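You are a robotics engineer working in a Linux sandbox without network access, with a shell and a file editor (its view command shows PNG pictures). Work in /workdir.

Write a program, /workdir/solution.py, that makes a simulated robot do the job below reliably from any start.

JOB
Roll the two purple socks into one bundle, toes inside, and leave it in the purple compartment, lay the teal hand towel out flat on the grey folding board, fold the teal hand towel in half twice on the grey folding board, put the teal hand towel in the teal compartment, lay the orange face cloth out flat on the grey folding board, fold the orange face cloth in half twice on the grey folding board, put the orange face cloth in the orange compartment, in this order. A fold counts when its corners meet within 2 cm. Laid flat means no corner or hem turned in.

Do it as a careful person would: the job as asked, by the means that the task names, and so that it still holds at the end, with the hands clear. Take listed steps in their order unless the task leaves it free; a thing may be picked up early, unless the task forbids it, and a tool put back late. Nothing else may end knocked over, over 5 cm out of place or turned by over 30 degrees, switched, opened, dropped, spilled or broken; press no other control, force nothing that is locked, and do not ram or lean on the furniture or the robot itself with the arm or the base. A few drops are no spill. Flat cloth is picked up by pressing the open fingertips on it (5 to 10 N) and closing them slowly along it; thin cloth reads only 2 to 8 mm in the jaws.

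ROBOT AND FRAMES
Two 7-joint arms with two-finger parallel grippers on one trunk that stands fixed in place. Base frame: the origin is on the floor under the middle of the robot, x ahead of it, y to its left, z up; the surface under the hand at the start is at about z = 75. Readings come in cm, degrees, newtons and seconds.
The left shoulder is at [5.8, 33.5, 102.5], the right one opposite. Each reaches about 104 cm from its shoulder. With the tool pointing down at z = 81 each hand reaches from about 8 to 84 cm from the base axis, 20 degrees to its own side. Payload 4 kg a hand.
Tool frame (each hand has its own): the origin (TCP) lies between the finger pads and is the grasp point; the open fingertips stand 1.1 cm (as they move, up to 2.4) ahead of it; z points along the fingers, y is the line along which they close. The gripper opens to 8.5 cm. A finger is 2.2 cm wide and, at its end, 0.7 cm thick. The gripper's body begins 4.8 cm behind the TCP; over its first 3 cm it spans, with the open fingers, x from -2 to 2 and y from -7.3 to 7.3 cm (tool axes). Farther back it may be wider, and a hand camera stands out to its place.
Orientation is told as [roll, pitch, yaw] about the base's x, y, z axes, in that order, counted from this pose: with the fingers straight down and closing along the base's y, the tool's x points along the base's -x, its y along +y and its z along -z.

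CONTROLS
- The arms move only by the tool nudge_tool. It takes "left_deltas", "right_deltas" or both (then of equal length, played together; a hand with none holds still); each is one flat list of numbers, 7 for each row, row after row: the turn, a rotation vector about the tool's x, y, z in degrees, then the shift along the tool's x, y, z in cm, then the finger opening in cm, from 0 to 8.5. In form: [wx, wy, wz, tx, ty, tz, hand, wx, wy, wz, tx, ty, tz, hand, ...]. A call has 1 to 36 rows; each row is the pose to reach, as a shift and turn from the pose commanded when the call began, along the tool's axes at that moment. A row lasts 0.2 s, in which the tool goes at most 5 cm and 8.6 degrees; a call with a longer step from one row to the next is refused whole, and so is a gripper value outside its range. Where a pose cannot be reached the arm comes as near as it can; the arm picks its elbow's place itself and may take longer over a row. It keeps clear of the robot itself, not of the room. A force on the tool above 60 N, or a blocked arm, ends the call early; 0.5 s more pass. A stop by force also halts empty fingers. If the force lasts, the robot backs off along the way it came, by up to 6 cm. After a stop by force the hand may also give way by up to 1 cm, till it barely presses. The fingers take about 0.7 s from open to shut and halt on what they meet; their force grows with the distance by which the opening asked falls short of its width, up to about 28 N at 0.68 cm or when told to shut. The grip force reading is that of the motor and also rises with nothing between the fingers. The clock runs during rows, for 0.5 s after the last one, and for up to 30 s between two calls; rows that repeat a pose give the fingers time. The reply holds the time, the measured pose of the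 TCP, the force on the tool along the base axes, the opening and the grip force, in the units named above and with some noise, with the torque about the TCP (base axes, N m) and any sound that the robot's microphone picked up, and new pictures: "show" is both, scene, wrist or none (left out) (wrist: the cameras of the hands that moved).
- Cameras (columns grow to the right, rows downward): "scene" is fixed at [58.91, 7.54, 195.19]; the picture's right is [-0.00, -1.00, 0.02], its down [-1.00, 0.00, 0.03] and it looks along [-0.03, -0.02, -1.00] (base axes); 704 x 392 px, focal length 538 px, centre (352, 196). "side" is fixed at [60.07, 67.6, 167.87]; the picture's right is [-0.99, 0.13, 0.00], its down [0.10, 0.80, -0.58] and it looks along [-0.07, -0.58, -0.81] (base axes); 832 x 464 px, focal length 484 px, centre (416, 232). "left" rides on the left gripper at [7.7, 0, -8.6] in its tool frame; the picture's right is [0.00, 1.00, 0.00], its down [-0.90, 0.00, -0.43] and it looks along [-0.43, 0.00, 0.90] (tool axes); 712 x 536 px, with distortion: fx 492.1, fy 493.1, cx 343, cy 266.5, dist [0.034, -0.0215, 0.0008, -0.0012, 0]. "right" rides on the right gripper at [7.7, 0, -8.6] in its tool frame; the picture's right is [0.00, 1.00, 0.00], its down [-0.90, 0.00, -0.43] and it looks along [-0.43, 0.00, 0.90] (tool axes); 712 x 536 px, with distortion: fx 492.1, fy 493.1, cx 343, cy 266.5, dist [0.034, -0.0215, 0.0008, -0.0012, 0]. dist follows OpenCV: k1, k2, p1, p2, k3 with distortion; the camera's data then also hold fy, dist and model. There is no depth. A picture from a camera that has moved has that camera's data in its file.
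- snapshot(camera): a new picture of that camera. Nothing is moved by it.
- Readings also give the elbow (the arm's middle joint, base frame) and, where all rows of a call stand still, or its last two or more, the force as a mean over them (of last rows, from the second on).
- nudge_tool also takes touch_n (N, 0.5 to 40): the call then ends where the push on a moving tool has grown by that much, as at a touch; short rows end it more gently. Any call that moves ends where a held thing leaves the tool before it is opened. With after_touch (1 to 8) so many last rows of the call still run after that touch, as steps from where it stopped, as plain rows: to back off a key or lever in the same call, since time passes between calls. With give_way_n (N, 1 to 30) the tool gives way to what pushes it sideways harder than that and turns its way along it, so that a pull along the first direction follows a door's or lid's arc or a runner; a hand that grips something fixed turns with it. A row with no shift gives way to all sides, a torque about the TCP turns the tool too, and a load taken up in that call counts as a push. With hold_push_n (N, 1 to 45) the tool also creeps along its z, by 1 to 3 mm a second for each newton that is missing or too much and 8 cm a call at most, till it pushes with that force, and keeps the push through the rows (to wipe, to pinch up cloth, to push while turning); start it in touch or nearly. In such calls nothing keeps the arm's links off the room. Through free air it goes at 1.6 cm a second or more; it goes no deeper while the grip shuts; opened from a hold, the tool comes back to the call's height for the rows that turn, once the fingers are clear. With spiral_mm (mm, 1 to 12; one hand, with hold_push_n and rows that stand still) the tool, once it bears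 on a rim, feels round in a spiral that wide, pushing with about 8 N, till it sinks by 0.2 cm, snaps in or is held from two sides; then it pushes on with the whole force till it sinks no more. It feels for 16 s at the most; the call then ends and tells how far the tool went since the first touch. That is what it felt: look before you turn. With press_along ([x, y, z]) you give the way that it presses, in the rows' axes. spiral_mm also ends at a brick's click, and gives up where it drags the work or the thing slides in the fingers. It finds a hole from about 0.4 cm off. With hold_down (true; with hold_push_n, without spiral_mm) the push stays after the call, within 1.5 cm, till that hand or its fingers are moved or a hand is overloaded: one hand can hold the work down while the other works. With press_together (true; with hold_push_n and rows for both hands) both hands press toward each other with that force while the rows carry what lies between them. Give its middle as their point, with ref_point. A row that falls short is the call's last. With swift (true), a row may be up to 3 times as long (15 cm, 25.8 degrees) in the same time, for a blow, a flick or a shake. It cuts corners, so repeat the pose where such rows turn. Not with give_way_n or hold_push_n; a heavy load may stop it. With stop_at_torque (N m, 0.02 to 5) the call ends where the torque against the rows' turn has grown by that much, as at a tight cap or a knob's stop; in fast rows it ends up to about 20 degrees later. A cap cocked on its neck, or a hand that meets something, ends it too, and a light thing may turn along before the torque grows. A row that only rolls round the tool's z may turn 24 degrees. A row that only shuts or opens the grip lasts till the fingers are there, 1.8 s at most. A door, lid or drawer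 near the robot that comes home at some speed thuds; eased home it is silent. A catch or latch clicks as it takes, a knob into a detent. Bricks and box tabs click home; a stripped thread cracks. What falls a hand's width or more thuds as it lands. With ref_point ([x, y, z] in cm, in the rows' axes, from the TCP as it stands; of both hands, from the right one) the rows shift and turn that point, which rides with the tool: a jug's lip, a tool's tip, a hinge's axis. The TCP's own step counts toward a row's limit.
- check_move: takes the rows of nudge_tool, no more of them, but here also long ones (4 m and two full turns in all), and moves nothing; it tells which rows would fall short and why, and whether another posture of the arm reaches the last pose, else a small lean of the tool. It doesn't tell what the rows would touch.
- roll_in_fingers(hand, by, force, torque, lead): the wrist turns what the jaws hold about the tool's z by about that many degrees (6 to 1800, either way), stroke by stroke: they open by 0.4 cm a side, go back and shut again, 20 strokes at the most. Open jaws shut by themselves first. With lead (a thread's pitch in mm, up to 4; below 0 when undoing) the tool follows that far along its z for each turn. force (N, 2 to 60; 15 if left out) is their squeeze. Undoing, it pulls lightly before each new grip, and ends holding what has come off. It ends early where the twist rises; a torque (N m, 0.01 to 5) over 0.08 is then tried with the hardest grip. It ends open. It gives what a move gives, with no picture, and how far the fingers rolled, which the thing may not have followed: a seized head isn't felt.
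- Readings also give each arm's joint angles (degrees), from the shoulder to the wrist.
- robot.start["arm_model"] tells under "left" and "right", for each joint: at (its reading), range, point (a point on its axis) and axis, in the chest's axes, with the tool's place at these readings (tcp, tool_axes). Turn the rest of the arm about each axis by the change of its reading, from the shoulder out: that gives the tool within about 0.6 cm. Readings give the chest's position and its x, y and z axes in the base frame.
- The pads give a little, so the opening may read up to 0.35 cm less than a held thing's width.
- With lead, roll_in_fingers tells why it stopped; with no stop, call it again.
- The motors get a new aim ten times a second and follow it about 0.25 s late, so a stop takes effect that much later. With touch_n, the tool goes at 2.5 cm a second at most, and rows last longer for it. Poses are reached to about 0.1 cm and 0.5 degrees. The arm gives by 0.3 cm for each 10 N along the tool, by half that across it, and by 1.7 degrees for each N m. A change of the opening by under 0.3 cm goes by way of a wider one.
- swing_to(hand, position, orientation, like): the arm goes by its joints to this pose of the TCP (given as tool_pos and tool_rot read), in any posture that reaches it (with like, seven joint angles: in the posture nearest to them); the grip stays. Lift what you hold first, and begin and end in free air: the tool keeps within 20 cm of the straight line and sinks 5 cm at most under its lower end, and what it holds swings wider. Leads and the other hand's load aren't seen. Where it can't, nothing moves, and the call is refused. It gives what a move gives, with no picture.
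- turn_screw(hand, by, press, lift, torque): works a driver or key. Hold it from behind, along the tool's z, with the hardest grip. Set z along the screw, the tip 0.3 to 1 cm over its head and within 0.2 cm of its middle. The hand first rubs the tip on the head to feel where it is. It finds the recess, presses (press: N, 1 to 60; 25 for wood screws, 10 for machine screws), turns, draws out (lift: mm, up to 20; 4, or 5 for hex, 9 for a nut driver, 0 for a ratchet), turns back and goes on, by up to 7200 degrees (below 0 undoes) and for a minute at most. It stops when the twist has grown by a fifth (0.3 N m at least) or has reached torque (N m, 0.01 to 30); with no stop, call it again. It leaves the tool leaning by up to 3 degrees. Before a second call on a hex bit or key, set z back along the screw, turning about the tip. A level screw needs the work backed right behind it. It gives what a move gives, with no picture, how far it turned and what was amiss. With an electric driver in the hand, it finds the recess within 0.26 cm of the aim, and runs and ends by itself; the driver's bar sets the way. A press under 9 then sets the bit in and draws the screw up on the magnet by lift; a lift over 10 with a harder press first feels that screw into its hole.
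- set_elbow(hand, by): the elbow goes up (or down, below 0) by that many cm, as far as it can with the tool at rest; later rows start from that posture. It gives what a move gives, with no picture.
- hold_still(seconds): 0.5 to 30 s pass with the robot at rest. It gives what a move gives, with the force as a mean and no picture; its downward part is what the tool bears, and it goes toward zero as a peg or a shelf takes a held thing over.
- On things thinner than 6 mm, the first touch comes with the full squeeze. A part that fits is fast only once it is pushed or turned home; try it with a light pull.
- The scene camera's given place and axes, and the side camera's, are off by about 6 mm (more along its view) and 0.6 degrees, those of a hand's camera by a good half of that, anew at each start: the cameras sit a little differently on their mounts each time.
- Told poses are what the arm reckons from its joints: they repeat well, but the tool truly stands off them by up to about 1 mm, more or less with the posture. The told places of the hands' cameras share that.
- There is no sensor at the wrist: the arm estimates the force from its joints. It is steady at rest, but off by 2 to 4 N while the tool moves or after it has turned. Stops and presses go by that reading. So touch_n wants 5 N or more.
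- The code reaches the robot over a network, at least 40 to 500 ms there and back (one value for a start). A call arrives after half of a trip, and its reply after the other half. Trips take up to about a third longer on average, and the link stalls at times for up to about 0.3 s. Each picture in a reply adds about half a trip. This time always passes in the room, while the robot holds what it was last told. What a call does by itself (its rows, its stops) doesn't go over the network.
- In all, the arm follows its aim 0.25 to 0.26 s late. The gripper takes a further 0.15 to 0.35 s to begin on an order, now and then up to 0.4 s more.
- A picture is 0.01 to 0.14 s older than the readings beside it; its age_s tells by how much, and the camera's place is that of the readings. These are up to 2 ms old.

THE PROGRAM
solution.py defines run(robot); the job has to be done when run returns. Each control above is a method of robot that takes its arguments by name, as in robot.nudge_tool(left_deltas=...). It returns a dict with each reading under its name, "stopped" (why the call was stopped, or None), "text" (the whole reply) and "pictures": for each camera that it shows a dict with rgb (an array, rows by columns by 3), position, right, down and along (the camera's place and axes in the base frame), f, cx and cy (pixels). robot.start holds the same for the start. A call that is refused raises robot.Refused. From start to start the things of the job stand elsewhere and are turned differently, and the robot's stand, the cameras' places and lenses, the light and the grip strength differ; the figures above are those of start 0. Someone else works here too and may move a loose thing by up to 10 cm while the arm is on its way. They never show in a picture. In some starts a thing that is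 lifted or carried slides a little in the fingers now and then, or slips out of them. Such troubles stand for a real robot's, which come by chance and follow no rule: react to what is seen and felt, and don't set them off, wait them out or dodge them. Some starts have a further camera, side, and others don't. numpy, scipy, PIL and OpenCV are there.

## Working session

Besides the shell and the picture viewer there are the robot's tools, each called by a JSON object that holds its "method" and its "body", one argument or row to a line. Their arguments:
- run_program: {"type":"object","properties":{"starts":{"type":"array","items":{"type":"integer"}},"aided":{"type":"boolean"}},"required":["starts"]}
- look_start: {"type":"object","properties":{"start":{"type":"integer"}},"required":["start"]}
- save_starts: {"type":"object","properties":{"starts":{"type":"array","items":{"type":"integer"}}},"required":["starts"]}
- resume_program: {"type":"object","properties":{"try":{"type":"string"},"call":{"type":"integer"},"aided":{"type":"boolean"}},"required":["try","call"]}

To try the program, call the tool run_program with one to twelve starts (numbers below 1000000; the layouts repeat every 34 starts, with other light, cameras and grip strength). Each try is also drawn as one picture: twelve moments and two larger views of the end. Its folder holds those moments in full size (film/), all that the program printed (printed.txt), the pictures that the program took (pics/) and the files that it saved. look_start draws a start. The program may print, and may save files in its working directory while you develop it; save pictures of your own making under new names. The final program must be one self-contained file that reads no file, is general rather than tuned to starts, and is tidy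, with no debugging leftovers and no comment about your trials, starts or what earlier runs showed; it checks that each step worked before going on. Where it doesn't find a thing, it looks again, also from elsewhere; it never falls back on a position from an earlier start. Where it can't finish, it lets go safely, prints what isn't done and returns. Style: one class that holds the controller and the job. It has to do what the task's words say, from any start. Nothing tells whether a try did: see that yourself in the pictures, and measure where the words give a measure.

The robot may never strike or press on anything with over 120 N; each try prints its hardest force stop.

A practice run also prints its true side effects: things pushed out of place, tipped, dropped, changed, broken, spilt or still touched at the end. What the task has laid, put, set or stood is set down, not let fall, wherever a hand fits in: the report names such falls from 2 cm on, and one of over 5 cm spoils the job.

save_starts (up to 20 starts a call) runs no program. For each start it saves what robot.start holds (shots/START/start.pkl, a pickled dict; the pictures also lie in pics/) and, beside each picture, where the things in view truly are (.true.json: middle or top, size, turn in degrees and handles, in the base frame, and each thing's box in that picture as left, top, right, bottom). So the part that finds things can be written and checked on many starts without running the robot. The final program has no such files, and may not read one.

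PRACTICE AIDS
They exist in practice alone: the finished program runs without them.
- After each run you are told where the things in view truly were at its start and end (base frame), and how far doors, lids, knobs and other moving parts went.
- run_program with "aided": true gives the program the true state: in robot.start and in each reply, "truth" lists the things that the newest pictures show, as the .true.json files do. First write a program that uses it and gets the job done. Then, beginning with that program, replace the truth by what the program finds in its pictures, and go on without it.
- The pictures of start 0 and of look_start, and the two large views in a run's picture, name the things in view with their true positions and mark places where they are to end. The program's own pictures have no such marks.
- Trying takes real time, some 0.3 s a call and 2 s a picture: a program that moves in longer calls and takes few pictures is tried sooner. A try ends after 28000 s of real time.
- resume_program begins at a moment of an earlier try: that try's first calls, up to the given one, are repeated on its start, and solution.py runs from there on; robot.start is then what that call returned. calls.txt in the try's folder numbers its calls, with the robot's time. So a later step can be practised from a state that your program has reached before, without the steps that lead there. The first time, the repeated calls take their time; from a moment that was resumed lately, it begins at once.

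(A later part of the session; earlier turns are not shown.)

```bash
cd /workdir/dev; cat dev.py e11.py build.sh
```

```text
import time, json, traceback
NAMES = {'teal': 'teal hand towel', 'orange': 'orange face cloth', 'purple': 'purple sock'}
class Dev(Job):
    def __init__(s, robot):
        s.t0 = time.time(); s.f = open('log.txt', 'w'); s.j = open('data.jsonl', 'w'); s.k = 0; s.n = 0; s.tr = {}; s.what = 'purple'; s.fresh = False; s.stage = ''; s.order = [0, 1, 2, 3]
        s.rng = np.random.default_rng(int(abs(robot.start['pictures']['scene']['position'][1]) * 100))
        super().__init__(robot)
        s.keep(robot.start)
    def keep(s, r):
        new = {}
        for t in r.get('truth') or []:
            new.setdefault(t['name'] + ('T' if 'top' in t else ''), []).append(t)
        s.tr.update(new)
    def L(s, p): return (np.array(p, float) - s.origin) @ s.axes
    def true(s): return [dict(c=np.round(s.L(t['own_corners']), 2).tolist(), open=t['lies_open'], top=round(t['top_z'] - s.origin[2], 2)) for t in s.tr.get(NAMES[s.what], [])]
    def log(s, *a):
        with np.printoptions(precision=1, suppress=True, linewidth=250):
            print('[%5.1f %4d #%d]' % (s.state['clock'], time.time() - s.t0, s.n), *a, file=s.f, flush=True)
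    def record(s, tag, **kw):
        T = s.true(); print(json.dumps(dict(tag=tag, stage=s.stage, what=s.what, k=s.k, n=s.n, true=T, P=getattr(s, 'P', None), **kw), default=lambda x: np.asarray(x).tolist()), file=s.j, flush=True)
        for t in T: s.log('TRUE', tag, 'd%d' % s.k, np.round(t['c'], 1).tolist(), 'open', t['open'], 'top %.1f' % t['top'])
    def note(s, tag, *a):
        extra = a[0] if a and isinstance(a[0], dict) else {}
        s.log('NOTE', tag, *([] if extra else a))
        if tag == 'first':
            s.record(tag, est=a[0], gap=a[1])
            if s.true(): c = np.array(s.true()[0]['c'])[s.order]; s.log('F1ERR', (c[3] - c[0])[:2], (c[2] - c[1])[:2], 'true', c[[0, 3, 1, 2], :2].ravel())
        if tag in ('put', 'pinched', 'hanging', 'late', 'before'):
            for c, p in s.state['pictures'].items() if tag != 'before' else []: s.save(s.stage + tag + '_' + c, p['rgb'])
            s.record(tag, tips={h: s.tip(h) for h in HANDS}, opening={h: s.state[h + '_opening'] for h in HANDS}, **extra)
    def packet_log(s, tag, layers):
        s.record(tag, est=layers, order=s.order)
        s.log(tag.upper(), 'est', None if layers is None else (layers[1:] - layers[0])[:, :2].ravel(), 'gap %.2f' % (9.9 if layers is None else widest(layers)))
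        if s.true(): c = np.array(s.true()[0]['c'])[s.order][[1, 2, 3, 0]]; s.log(tag.upper(), 'tru', (c[1:] - c[0])[:, :2].ravel(), 'gap %.2f' % spreadof(c), 'at', c[0])
        return layers
    def view_packet(s, *a): return s.packet_log('packet', super().view_packet(*a))
    def view_stowed(s, *a): return s.packet_log('stowed', super().view_stowed(*a))
    def stack_socks(s): s.stage = 'stack'; return super().stack_socks()
    def roll_socks(s, *a): s.stage = 'roll'; return super().roll_socks(*a)
    def stow_socks(s, *a): s.stage = 'sstow'; super().stow_socks(*a); s.log('DONE socks')
    def put_cloth_away(s, colour): s.what = colour; s.log('CLOTH', colour); super().put_cloth_away(colour); s.log('DONE', colour)
    def fetch(s, colour): s.stage = 'fetch'; s.log('FETCH'); super().fetch(colour); s.stage = 'flat'
    def flatten(s, colour):
        s.stage = 'flat'; K = super().flatten(colour); s.log('FLAT', colour); s.record('flat', K=K)
        if s.true(): c0 = true_corners(s); s.order = [int(np.argmin(np.linalg.norm(c0 - k, axis=1))) for k in K]
        return K
    def fold_first(s, *a): s.stage = 'f1'; return super().fold_first(*a)
    def fold_second(s, *a): s.stage = 'f2'; return super().fold_second(*a)
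    def stroke(s, strokes): s.record('stroke', strokes=strokes); s.log('STROKE', {h: np.round(x[2][:2], 1).tolist() for h, x in strokes.items()}); super().stroke(strokes)
    def stow_cloth(s, *a): s.stage = 'stow'; s.P = dict(stow=draw_stow(s.rng)); s.log('STOW', s.P); return super().stow_cloth(*a)
    def call(s, name, **args):
        if time.time() - s.t0 > LIMIT + 300: raise SystemError('practice time limit')
        r = super().call(name, **args); s.n += 1; s.keep(r)
        hs = [h for h in HANDS if h + '_deltas' in args or args.get('hand') == h]
        o = [' .', name[:5], ','.join(k for k in args if not k.endswith('deltas'))]
        for h in hs:
            o += [len(args.get(h + '_deltas', [])) // 7, h[0], s.pos(h), 'F', np.round(r[h + '_force']).astype(int), 'o%.2f' % r[h + '_opening'], 'j', ','.join('%d' % j for j in r[h + '_joint angles'])]
        s.log(*o)
        for l in r['text'].split('\n'):
            if l and not l.startswith(('stops so far', 'left_', 'right_', 'clock', 'chest', 'left joints', 'right joints', 'taken')): s.log('   !', l[:170])
        return r
    def save(s, tag, rgb, ext='jpg'):
        s.k += 1; cv2.imwrite('d%03d_%s.%s' % (s.k, tag, ext), np.ascontiguousarray(rgb[:, :, ::-1]))
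    def save_plan(s, tag, v=0):
        s.ks = int(np.clip((64 - v - 27) / CELL, 0, 1280 - 540)); cv2.imwrite('c%03d.png' % (s.k + 1), np.clip(s.crease * 100, 0, 255).astype('u1')[:, s.ks:s.ks + 540])
        j = int(np.clip((64 - v - 27) / CELL, 0, 1280 - 540))
        s.save(s.stage + tag, (np.clip(np.exp(s.plan) * 128, 1, 255) * s.seen[..., None]).astype('u1')[:, j:j + 540], 'png'); s.record(tag, col=j)
    def look(s, *a, **k): super().look(*a, **k); s.save_plan('look')
    def look_at(s, hand, target, *a, **k): super().look_at(hand, target, *a, **k); s.save_plan('at', target[1])
    def moved(s, *a):
        m = super().moved(*a)
        if m: s.log('MOVED'); s.save_plan('moved', s.tip(a[0][0])[1])
        return m
    def pinch(s, *a, **k):
        ok = super().pinch(*a, **k)
        if not ok:
            s.log('PINCH FAILED')
            for c, p in s.state['pictures'].items(): s.save('failed_' + c, p['rgb'])
        return ok
    def pick_pair(s, colour, mask):
        p = super().pick_pair(colour, mask)
        if p: s.log('pair', p[0]['place'][:2], '%.2f' % p[0]['merit'], p[0]['held'], p[1]['place'][:2], '%.2f' % p[1]['merit'], p[1]['held'], p[2]); s.record('pair', pair=[p[0]['place'], p[1]['place']], edge=p[2], held=s.last_held, missed=s.missed)
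        return p
    def survey(s):
        super().survey()
        b = s.tr.get('grey folding boardT', [None])[0]
        s.log('SURVEY score %.2f' % s.spot_score, 'fit', np.round(s.fitted.x, 2).tolist(), 'rms %.3f' % np.sqrt(np.mean(s.fitted.fun[12:] ** 2)), len(s.fitted.fun))
        if b: s.log('BOARD ERR', np.round(s.L(b['top']), 2).tolist(), round(wrap(b['yaw'] + 90 - heading(s.axes[:, 0])), 2))
    def find_sorter(s):
        super().find_sorter()
        for c, k in s.bins.items(): s.log('BIN', c, k.mean(0)[:2], k[:, :2].ravel())
    def clear(s):
        s.pinch({'left': (vec(0, 10, .3), attitude(0), 5.5, 0 * UP), 'right': (vec(7, -10, .3), attitude(0), 5.5, 0 * UP)})
        s.move({'left': [(vec(-4, 14, 30), attitude(20, 10, 0)), (vec(-4, 66, 30), attitude(60, 20, 45)), (None, None, 5), (), ()], 'right': [(vec(-6, -18, 26), attitude(0, 10, 0)), (vec(-12, -70, 26), attitude(-30)), (None, None, 5), (), ()]})
def true_corners(s): return np.array(s.true()[0]['c'])
def spreadof(c): return np.linalg.norm(c[:, None, :2] - c[None, :, :2], axis=-1).max()
LIMIT = 3700
def draw_stow(rng):
    c = lambda *a: a[rng.integers(len(a))]
    return dict(depth=c(5.4, 6.4, 7.4), cant=c(12, 17), height=c(2.0, 2.8), sweep=c(0.3, 3))
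class Full(Dev):
    mock = False
    def tc(s): return true_corners(s)[s.order] * [1, 1, 0]
    def check_sorter(s, colour):
        if not s.mock: super().check_sorter(colour)
    def destination(s, colour):
        if not s.mock: return s.bins[colour]
        w = CLOTH_SIZE[colour][0] / 4 + 2.5; return np.array([vec(-14, -18.5 + 2 * w, 0), vec(-14, -18.5, 0), vec(2, -18.5, 0), vec(2, -18.5 + 2 * w, 0)])
    def floor_z(s): return 0 if s.mock else FLOOR
    def view_stowed(s, colour, stay, layers):
        if not s.mock: return super().view_stowed(colour, stay, layers)
        s.stage = 'mock'; return s.view_packet(colour, stay, layers - layers[0] + vec(-12, -16, 0), (1, 1, 1, 1))
    def cycle(s, colour):
        K = s.flatten(colour)
        if len(set(s.order)) < 4: s.shake_out(colour, s.cloth(colour)); return
        layers = s.fold(colour, K, 1)
        for k in range(3):
            if layers is None or spreadof(s.tc()) > 4 or time.time() - s.t0 > LIMIT: return
            s.mock = k < 2 and spreadof(s.tc()) < 2.6 and time.time() - s.t0 < LIMIT - 200
            layers = s.stow_cloth(colour, 1, layers)
            if not s.mock: return
def run(robot):
    s = Full(robot)
    try:
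        s.survey(); s.find_sorter()
        if s.rng.random() < .27:
            s.put_socks_away(); s.put_cloth_away('teal'); s.put_cloth_away('orange')
        else:
            s.clear(); colour = s.what = 'teal' if s.rng.random() < .5 else 'orange'
            while time.time() - s.t0 < LIMIT: s.cycle(colour)
        s.log('END')
    except Exception: s.log(traceback.format_exc())
#!/bin/bash
cd /workdir/dev; cat a_head.py b_arm.py c_see.py d_socks.py e_cloth.py f_fold.py $( [ -f g_job.py ] && echo g_job.py ) dev.py $@ > ../solution.py
```

```bash
cd /workdir/dev; cat ana13.py ana14.py ana15.py ana18.py ana19.py mont.py t_fake4.py fake.py; ls /workdir/runs/014_start79 | head -20; ls /workdir/runs/014_start79/pics | wc -l
```

```text
import sys,json,glob,numpy as np
def f(a): return '('+','.join('%4.1f'%x for x in a)+')'
def folds(run):
    for d in sorted(glob.glob('/workdir/runs/%s_start*'%run)):
        R=[r for r in map(json.loads,open(d+'/data.jsonl')) if r['true']]
        idx=[i for i,r in enumerate(R) if r['tag']=='flat']+[len(R)]
        for a,b in zip(idx,idx[1:]):
            K=np.array(R[a]['K']); c0=np.array(R[a]['true'][0]['c']); order=[int(np.argmin(np.linalg.norm(c0-k,axis=1))) for k in K]
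            if len(set(order))<4: print('bad order'); continue
            E=[r for r in R[a:b] if r['stage'] in('f1','f2','stow','mock') or r is R[a]]
            for r in E: r['c']=np.array(r['true'][0]['c'])[order]
            yield d,d[-2:]+R[a]['what'][0]+'%03d'%R[a]['k'],E
if __name__=='__main__':
  A=[];B=[]
  for d,name,E in folds(sys.argv[1]):
    F=[r for r in E if r['tag']=='first']; late=[r for r in E if r['tag']=='late' and r['stage']=='f1']; put=[r for r in E if r['tag']=='put' and r['stage']=='f1']
    if not F: print(name,'no first',[ (round(x['opening']['left'],2),round(x['opening']['right'],2)) for x in late+put]); continue
    K=np.array(E[0]['K']); n=K[0]-K[1]; n/=np.linalg.norm(n); a=np.cross(n,[0,0,1]); L=lambda q:np.array([q@a,q@n])
    for k,h,lo,up in((0,'left',0,3),(1,'right',1,2)):
        s=name+' '+h[0]+' o%.2f %.2f'%(late[0]['opening'][h],put[0]['opening'][h])
        for r in F:
            e=np.c_[np.array(r['est']).reshape(4,2),np.zeros(4)][2*k:2*k+2]
            s+=' | '+f(L(r['c'][up]-r['c'][lo]))+' e'+f(L(e[1]-e[0]))
        A.append(np.r_[name[2]=='t',k,L(F[0]['c'][up]-F[0]['c'][lo])]); B.append(np.r_[name[2]=='t',k,L(F[-1]['c'][up]-F[-1]['c'][lo])])
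        print(s)
  for X in (np.array(A),np.array(B)):
    for t in (0,1):
      for k in (0,1):
        m=X[(X[:,0]==t)&(X[:,1]==k)][:,2:]; print(t,k,len(m),np.round(np.median(m,0),2),np.round(np.subtract(*np.percentile(m,[84,16],axis=0))/2,2))
from ana13 import *
R=[]
for d,name,E in folds(sys.argv[1]):
    T=[x for x in E if x['stage']=='f2']; g=lambda t:[x for x in T if x['tag']==t]
    if not(g('pinched') and g('put') and g('packet')): continue
    F=[x for x in E if x['tag']=='first'][-1]; b=F['c']; est=np.c_[np.array(F['est']).reshape(4,2),np.zeros(4)]; pi,la,pu,af=g('pinched')[-1],g('late')[0],g('put')[0],g('packet')[0]; h='left'
    n=b[0]-b[1]; n[2]=0; n/=np.linalg.norm(n); a=np.cross(n,[0,0,1]); L=lambda q:np.array([q@a,q@n])
    gp=np.array(pi['tips'][h]); q=np.array(pu['tips'][h]); c=af['c']
    o4,o3=L(b[0]-gp),L(b[3]-gp); r4=L(c[0]-q)-o4*[1,-1]; r3=L(c[3]-q)-o3*[1,-1]
    comp=np.clip(6.5*(.68-la['opening'][h]),-.3,1.6); mid=L(c[0]+c[3]-c[1]-c[2])/2
    e=np.array(af['est']) if af['est'] is not None else np.zeros((4,3))
    sp=lambda c:np.linalg.norm(c[:,None,:2]-c[None,:,:2],axis=-1).max()
    R.append((name[2],la['opening'][h],name,'o%.2f'%pi['opening'][h],'%.2f c%4.1f'%(la['opening'][h],comp),'off4',f(o4),'off3',f(o3),'r4',f(r4),'r3',f(r3),'L12mv',f(L(c[1]+c[2]-b[1]-b[2])/2),'estR',f(L(est[2]+est[3]-b[1]-b[2])/2),'estL',f(L(est[0]+est[1]-b[0]-b[3])/2),'mid',f(mid),'top err',f(L(e[3]-c[0])),'gap %.1f/%.1f'%(sp(e),sp(c))))
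for r in sorted(R): print(*r[2:])
from ana13 import *
for run in sys.argv[1:]:
  print('fold1: name, flat est err, base move, top rel. to goal+2.7..., z')
  A=[];St=[]
  for d,name,E in folds(run):
    F=[r for r in E if r['tag']=='first']; g=lambda t:[r for r in E if r['tag']==t and r['stage']=='f1']
    if not F: continue
    K=np.array(E[0]['K']); n=K[0]-K[1]; n/=np.linalg.norm(n); a=np.cross(n,[0,0,1]); L=lambda q:np.array([q@a,q@n]); s=name
    for k,h,lo,up in((0,'left',0,3),(1,'right',1,2)):
        pi,pu=g('pinched')[-1],g('put')[-1]
        s+=' | K%s mv%s pin%s o%.2f hold%s land%s'%(f(L(K[lo]-E[0]['c'][lo])),f(L(F[0]['c'][lo]-E[0]['c'][lo])),f(L(E[0]['c'][up]-pi['tips'][h])),pu['opening'][h],f(np.r_[L(pu['c'][up]-pu['tips'][h]),pu['c'][up][2]-pu['tips'][h][2]]),f(L(F[0]['c'][up]-pu['tips'][h])))
    print(s)
    for i,r in enumerate(E):
        if r['tag']=='stroke':
            nx=[x for x in E[i:] if x['tag']=='first']
            if not nx: continue
            for k,h,lo,up in((0,'left',0,3),(1,'right',1,2)):
                if h in r['strokes']: St.append((name,h,L(np.array(r['strokes'][h][2])),L(nx[0]['c'][up]-r['c'][up]),L(nx[0]['c'][lo]-r['c'][lo])))
  import pickle; pickle.dump(St,open('strokes.pkl','wb'))
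from ana13 import *
sp=lambda c:np.linalg.norm(c[:,None,:2]-c[None,:,:2],axis=-1).max()
rows=[]
for run in sys.argv[1:]:
  for d,name,E in folds(run):
    for i,r in enumerate(E):
        if r['tag']=='pinched' and r['stage']=='stow':
            b=[x for x in E[:i] if x['tag']=='before'][-1]; nx=E[i+1:]; g=lambda t:([x for x in nx if x['tag'] in t] or [None])[0]
            hang,put,end=g(['hanging']),g(['put']),g(['packet','stowed'])
            if end is None or put is None: continue
            o=[1,2,3,0]; c0,c1=b['c'][o],end['c'][o]; P=r['P']['stow']; tip=np.array(r['tips']['right'])
            dg=np.array(b['packet'][1])-np.array(b['packet'][3]); dg/=np.linalg.norm(dg)
            rows.append((P['depth'],P['cant'],name,'B' if end['tag']=='stowed' else 'm','h%.1f s%.1f'%(P['height'],P['sweep']),'o%.2f %.2f'%(r['opening']['right'],hang['opening']['right']),'in',f((c0-tip)@dg),'hz',f(hang['c'][o][:,2]-hang['tips']['right'][2]),'d',f(((c1-c1[0])-(c0-c0[0]))[1:,:2].ravel()),'%.1f>%.1f'%(sp(c0),sp(c1)),'' if b['on_board'] else 'OFF'))
for r in sorted(rows): print(*r)
import glob,re,json,sys,numpy as np
out=[]
for d in sorted(glob.glob('/workdir/runs/%s_start*'%sys.argv[1])):
    Ls=open(d+'/log.txt').read().split('\n'); R=[r for r in map(json.loads,open(d+'/data.jsonl'))]
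    for i,r in enumerate(R):
        if r['tag']!='stroke' or not r['true'] or i+1>=len(R) or r['stage']!=sys.argv[2]: continue
        c0,c1=np.array(r['true'][0]['c']),np.array(R[i+1]['true'][0]['c'])
        calls=[x for x in Ls if ' . nudge' in x and int(re.search(r'#(\d+)',x)[1])>r['n']]; k=[n for n,x in enumerate(calls) if 'hold_push' in x][0]
        for h,(corner,o,c) in r['strokes'].items():
            g=lambda x:re.search(r'\d %s \[([^\]]*)\] F \[([^\]]*)\]'%h[0],x); a,b=g(calls[k-1]),g(calls[k]); off=2.4+.15*(len(r['strokes'])-1)
            near=np.argsort(np.linalg.norm(c0-corner,axis=1))[:2]; lo,up=near[np.argsort(c0[near,2])]; c=np.array(c); u=c/np.linalg.norm(c)
            out.append((float(b[1].split()[2])-off,'z%.1f F%2d>%.1f F%2d %s L%.1f t%4.1f b%4.1f'%(float(a[1].split()[2])-off,int(a[2].split()[2]),float(b[1].split()[2])-off,int(b[2].split()[2]),'fw' if u[0]<-.5 else 'bk' if u[0]>.5 else 'sd',1.25*np.linalg.norm(c)+.5,(c1-c0)[up]@u,(c1-c0)[lo]@u)))
out.sort()
for i in range(0,len(out),4): print(' | '.join(x[1] for x in out[i:i+4]))
import sys,cv2,numpy as np,glob,os
def mont(files,out,cols=3,w=470):
    ims=[]
    for f in files:
        im=cv2.imread(f); h=int(w*0.753)
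        s=min(w/im.shape[1],h/im.shape[0]); r=cv2.resize(im,None,fx=s,fy=s,interpolation=cv2.INTER_AREA)
        c=np.zeros((h,w,3),np.uint8); c[:r.shape[0],:r.shape[1]]=r[:h,:w]
        cv2.putText(c,os.path.basename(f)[:-4],(4,16),0,0.55,(0,255,255),2); ims.append(c)
    while len(ims)%cols: ims.append(ims[0]*0)
    cv2.imwrite(out,np.vstack([np.hstack(ims[i:i+cols]) for i in range(0,len(ims),cols)]),[cv2.IMWRITE_JPEG_QUALITY,90])
if __name__=='__main__':
    cols=int(sys.argv[1]); w=int(sys.argv[2])
    mont(sys.argv[3:],'/workdir/pics/m.jpg',cols,w)
import sys,os; sys.path.insert(0,'/workdir/dev'); sys.path.insert(0,'/workdir')
os.makedirs('/tmp/t',exist_ok=True); os.chdir('/tmp/t')
from fake import *; import solution as S
r=Fake(int(sys.argv[1])); r.polys=[]
s=S.Full(r); s.rng=np.random.default_rng(int(sys.argv[2])); s.survey(); s.find_sorter()
def after(name,c,p,before=False):
    f=getattr(s,name)
    def g(*a,**k):
        x=f(*a,**k); cur[0]=c; r.polys=p() if callable(p) else p; return x
    setattr(s,name,g)
col=sys.argv[3]; s.what=col
K=np.zeros((4,3)); cur=[K]
s.true=lambda:[dict(c=cur[0].tolist(),open=1,top=1)]
if col=='purple':
    r.polys=[(PURPLE,SOCK),(PURPLE,SOCK+(13,-5))]
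    seq=iter([[(PURPLE,SOCK),(PURPLE,rect(8,0,9,16))],[(PURPLE,SOCK)]])
    after('carry_sock',K,lambda:next(seq)); print(s.stack_socks())
    r.polys=[(PURPLE,rect(-5,5,10,11))]; after('let_go',K,[(PURPLE,rect(-9.6,-48,10,10))]); s.stow_socks(S.vec(-5,5,0),80)
else:
    L=S.CLOTH_SIZE[col][0]; C={'teal':TEAL,'orange':ORANGE}[col]; B={'teal':(7.6,-42),'orange':(-9.6,-33.1)}[col]
    K=np.array([(-14,L/2,0),(-14,-L/2,0),(10.5,-L/2,0),(10.5,L/2,0)]); cur=[K]
    r.polys=[(C,rect(*B,12.5,L/2))]
    after('trail',K,[(C,rect(-1.75,0,24.5,L))])
    after('fold_first',K[[0,1,1,0]]+[[0,0,0],[0,0,0],[1,0,0],[1,0,0]],[(C,rect(-8,0,12.5,L))])
    Q=K[[1,1,1,1]]+[[0,1.5,0],[0,0,0],[1,0,0],[0,0,0]]
    after('fold_second',Q,[(C,rect(-8,-L/4,12.5,L/2))])
    after('release',Q,lambda:[(C,rect(-6,-16+L/4,12.5,L/2) if s.mock else rect(*B,12.5,L/2))])
    s.cycle(col)
print(s.state['clock'])
"""kinematic stand-in for the robot, to catch coding errors before a real try"""
import sys,os; sys.path.insert(0,'/workdir/dev')
from truth import *
import cv2
from scipy.spatial.transform import Rotation as Rot
R0=np.diag([-1.,1,-1])
class Refused(Exception): pass
G=np.array([128,135,143.])
def col(a,b,l=0): return tuple(float(x) for x in np.clip((G+4)*np.exp([a+l,l,b+l])-4,0,255))
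TEAL,ORANGE,PURPLE=col(-.42,-.05,-.08),col(.41,-.55,-.06),col(.21,.34,-.5)
def rect(u,v,a,b): return [(u-a/2,v-b/2),(u+a/2,v-b/2),(u+a/2,v+b/2),(u-a/2,v+b/2)]
BASE=[(col(.21,-.37),rect(0,0,38,44)),(col(0,0),rect(0,0,36,42)),(col(-.57,-.06,-.2),rect(7.6,-40.3,16.6,30.8)),(col(.52,-.78),rect(-9.6,-33.1,16.6,16.3)),(col(.3,.45,-.6),rect(-9.6,-48.8,16.6,13.9))]
SOCK=np.array([(-17,-11.4),(-12,-13),(5,-1.6),(5,21),(-3.3,21),(-3.3,2.8),(-16.6,-6.2)])
class Fake:
    Refused=Refused
    def __init__(s,i):
        s.start=start(i); T=truth(i); s.start['truth']=[t for k,v in T.items() for t in (v.values() if k=='purple sock' else [v])]
        s.st={k:v for k,v in s.start.items() if k!='pictures'}; s.b=T['grey folding boardT']; s.polys=[]; s.hook=None; s.lean=[]
    def pic(s,h):
        if h not in('left','right'): return s.start['pictures'][h]
        R=Rot.from_euler('xyz',s.st[h+'_tool_rot'],degrees=True).as_matrix()@R0; c=dict(s.start['pictures'][h]); c['dist']=np.zeros(5)
        c['position']=np.array(s.st[h+'_tool_pos'])+R@[7.7,0,-8.6]; c['right']=R@[0,1,0]; c['down']=R@[-.9026,0,-.4305]; c['along']=R@[-.4305,0,.9026]
        T=np.full((800,1600,3),col(.28,-.38,-.4),'u1'); a=np.radians(s.b['yaw']+90); A=np.array([[np.cos(a),np.sin(a)],[-np.sin(a),np.cos(a)]])
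        for k,P in BASE+s.polys: cv2.fillPoly(T,[np.round((np.array(P)[:,::-1]+(80,40))*10).astype('i4')],k)
        x,y=np.meshgrid((np.arange(712)-c['cx'])/c['f'],(np.arange(536)-c['cy'])/c['fy']); d=x[...,None]*c['right']+y[...,None]*c['down']+c['along']
        p=c['position']+[.2,-.2,0]; t=(76.2-p[2])/np.minimum(d[...,2],-1e-3); P=((p+t[...,None]*d)[...,:2]-s.b['top'][:2])@A.T
        c['rgb']=cv2.remap(T,((P[...,1]+80)*10).astype('f4'),((P[...,0]+40)*10).astype('f4'),1); return c
    def joints(s,h):
        R=Rot.from_euler('xyz',s.st[h+'_tool_rot'],degrees=True).as_matrix()@R0; g=1 if h=='left' else -1
        y=(np.degrees(np.arctan2(R[1,1],R[0,1]))-90)*g; s.st[h+'_joint angles']=[0,30,-20,80,0,70,150-((y+30)%360-30)]
    def swing_to(s,hand,position,orientation,like):
        s.st[hand+'_tool_pos']=position; s.st[hand+'_tool_rot']=orientation; s.joints(hand); return dict(s.st,text='',pictures={})
    def nudge_tool(s,show=None,**a):
        hs=[h for h in('left','right') if h+'_deltas' in a]; stop=None
        assert len({len(a[h+'_deltas']) for h in hs})==1
        for h in hs:
            D=np.array(a[h+'_deltas']).reshape(-1,7); assert len(D)<=36 and np.isfinite(D).all()
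            m=3 if a.get('swift') else 1; E=np.vstack([np.zeros(7),D]); Q=Rot.from_rotvec(E[:,:3],degrees=True)
            assert np.linalg.norm(np.diff(E[:,3:6],axis=0),axis=1).max()<=5*m and np.degrees((Q[:-1].inv()*Q[1:]).magnitude()).max()<=8.6*m
            if 'touch_n' in a: D=D[:max(1,len(D)*4//10)]; Q=Q[:len(D)+1]; stop='stopped in row %d'%len(D)
            R=Rot.from_euler('xyz',s.st[h+'_tool_rot'],degrees=True).as_matrix()@R0
            s.st[h+'_tool_pos']=(np.array(s.st[h+'_tool_pos'])+R@D[-1,3:6]).tolist(); s.st[h+'_tool_rot']=Rot.from_matrix(R@Q[-1].as_matrix()@R0).as_euler('xyz',degrees=True).tolist(); s.st[h+'_opening']=max(D[-1,6],.4); s.joints(h)
        s.st['clock']+=len(D)*.2+.8
        return dict(s.st,text='',stopped=stop,pictures={h:s.pic(h) for h in (hs if show else [])})
    def snapshot(s,camera): return dict(s.st,text='',pictures={camera:s.pic(camera)})
c001.png
c002.png
c003.png
c004.png
c005.png
c006.png
c007.png
c009.png
c010.png
c011.png
c012.png
c013.png
c014.png
c015.png
c016.png
c019.png
c020.png
c021.png
c023.png
c024.png
318
```

```bash
cd /workdir/runs/014_start79; grep -n "MOVED\|FAILED\|FETCH\|FLAT\|DONE\|CLOTH" log.txt | cut -c1-100 | head -40; ls pics | tail -150 | tr '\n' ' '; ls d*failed* 
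```

```text
80:[188.7 1407 #61] MOVED
83:[188.7 1407 #61] PINCH FAILED
96:[219.6 1708 #69] DONE socks
97:[219.6 1708 #69] CLOTH teal
100:[222.3 1713 #70] FETCH
144:[308.2 2024 #98] FLAT teal
279:[519.1 2870 #169] MOVED
281:[519.1 2870 #169] PINCH FAILED
306:[577.2 3171 #185] PINCH FAILED
317:[595.1 3251 #191] MOVED
319:[595.1 3251 #191] PINCH FAILED
359:[691.0 3755 #220] PINCH FAILED
370:[707.8 3825 #226] MOVED
372:[707.8 3825 #226] PINCH FAILED
394:    def put_cloth_away(s, colour): s.what = colour; s.log('CLOTH', colour); super().put_cloth_aw
400:    s.stage = 'flat'; K = super().flatten(colour); s.log('FLAT', colour); s.record('flat', K=K)
141_right.json 141_right.png 147_left.json 147_left.png 147_right.json 147_right.png 149_left.json 149_left.png 151_left.json 151_left.png 156_left.json 156_left.png 156_right.json 156_right.png 157_left.json 157_left.png 157_right.json 157_right.png 158_left.json 158_left.png 158_right.json 158_right.png 160_left.json 160_left.png 160_right.json 160_right.png 167_left.json 167_left.png 167_right.json 167_right.png 172_left.json 172_left.png 176_left.json 176_left.png 176_right.json 176_right.png 177_left.json 177_left.png 177_right.json 177_right.png 180_left.json 180_left.png 180_right.json 180_right.png 187_left.json 187_left.png 187_right.json 187_right.png 188_left.json 188_left.png 188_right.json 188_right.png 190_left.json 190_left.png 190_right.json 190_right.png 197_left.json 197_left.png 197_right.json 197_right.png 198_left.json 198_left.png 198_right.json 198_right.png 200_left.json 200_left.png 200_right.json 200_right.png 207_left.json 207_left.png 207_right.json 207_right.png 208_left.json 208_left.png 208_right.json 208_right.png 211_left.json 211_left.png 211_right.json 211_right.png 214_left.json 214_left.png 214_right.json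 214_right.png 221_left.json 221_left.png 221_right.json 221_right.png 225_left.json 225_left.png 228_left.json 228_left.png 228_right.json 228_right.png 229_left.json 229_left.png 229_right.json 229_right.png 232_left.json 232_left.png 232_right.json 232_right.png 235_left.json 235_left.png 235_right.json 235_right.png 238_left.json 238_left.png 238_right.json 238_right.png 244_left.json 244_left.png 244_right.json 244_right.png 251_left.json 251_left.png 251_right.json 251_right.png 255_right.json 255_right.png 260_left.json 260_left.png 260_right.json 260_right.png 264_left.json 264_left.png 266_left.json 266_left.png 266_right.json 266_right.png 267_left.json 267_left.png 267_right.json 267_right.png 270_left.json 270_left.png 270_right.json 270_right.png 274_left.json 274_left.png 274_right.json 274_right.png 276_left.json 276_left.png 276_right.json 276_right.png 282_left.json 282_left.png 282_right.json 282_right.png d008_failed_right.jpg
d031_failed_right.jpg
d032_failed_left.jpg
d035_failed_left.jpg
d038_failed_right.jpg
d039_failed_left.jpg
d043_failed_left.jpg
d046_failed_right.jpg
d047_failed_left.jpg
```

```bash
cd /workdir/runs/014_start79/pics; python3 /workdir/dev/mont.py 4 360 177_right.png 187_right.png 188_right.png 197_right.png 198_right.png 207_right.png 221_right.png 228_right.png 229_right.png 238_right.png 251_right.png 282_right.png
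```

```text
(no output)
```

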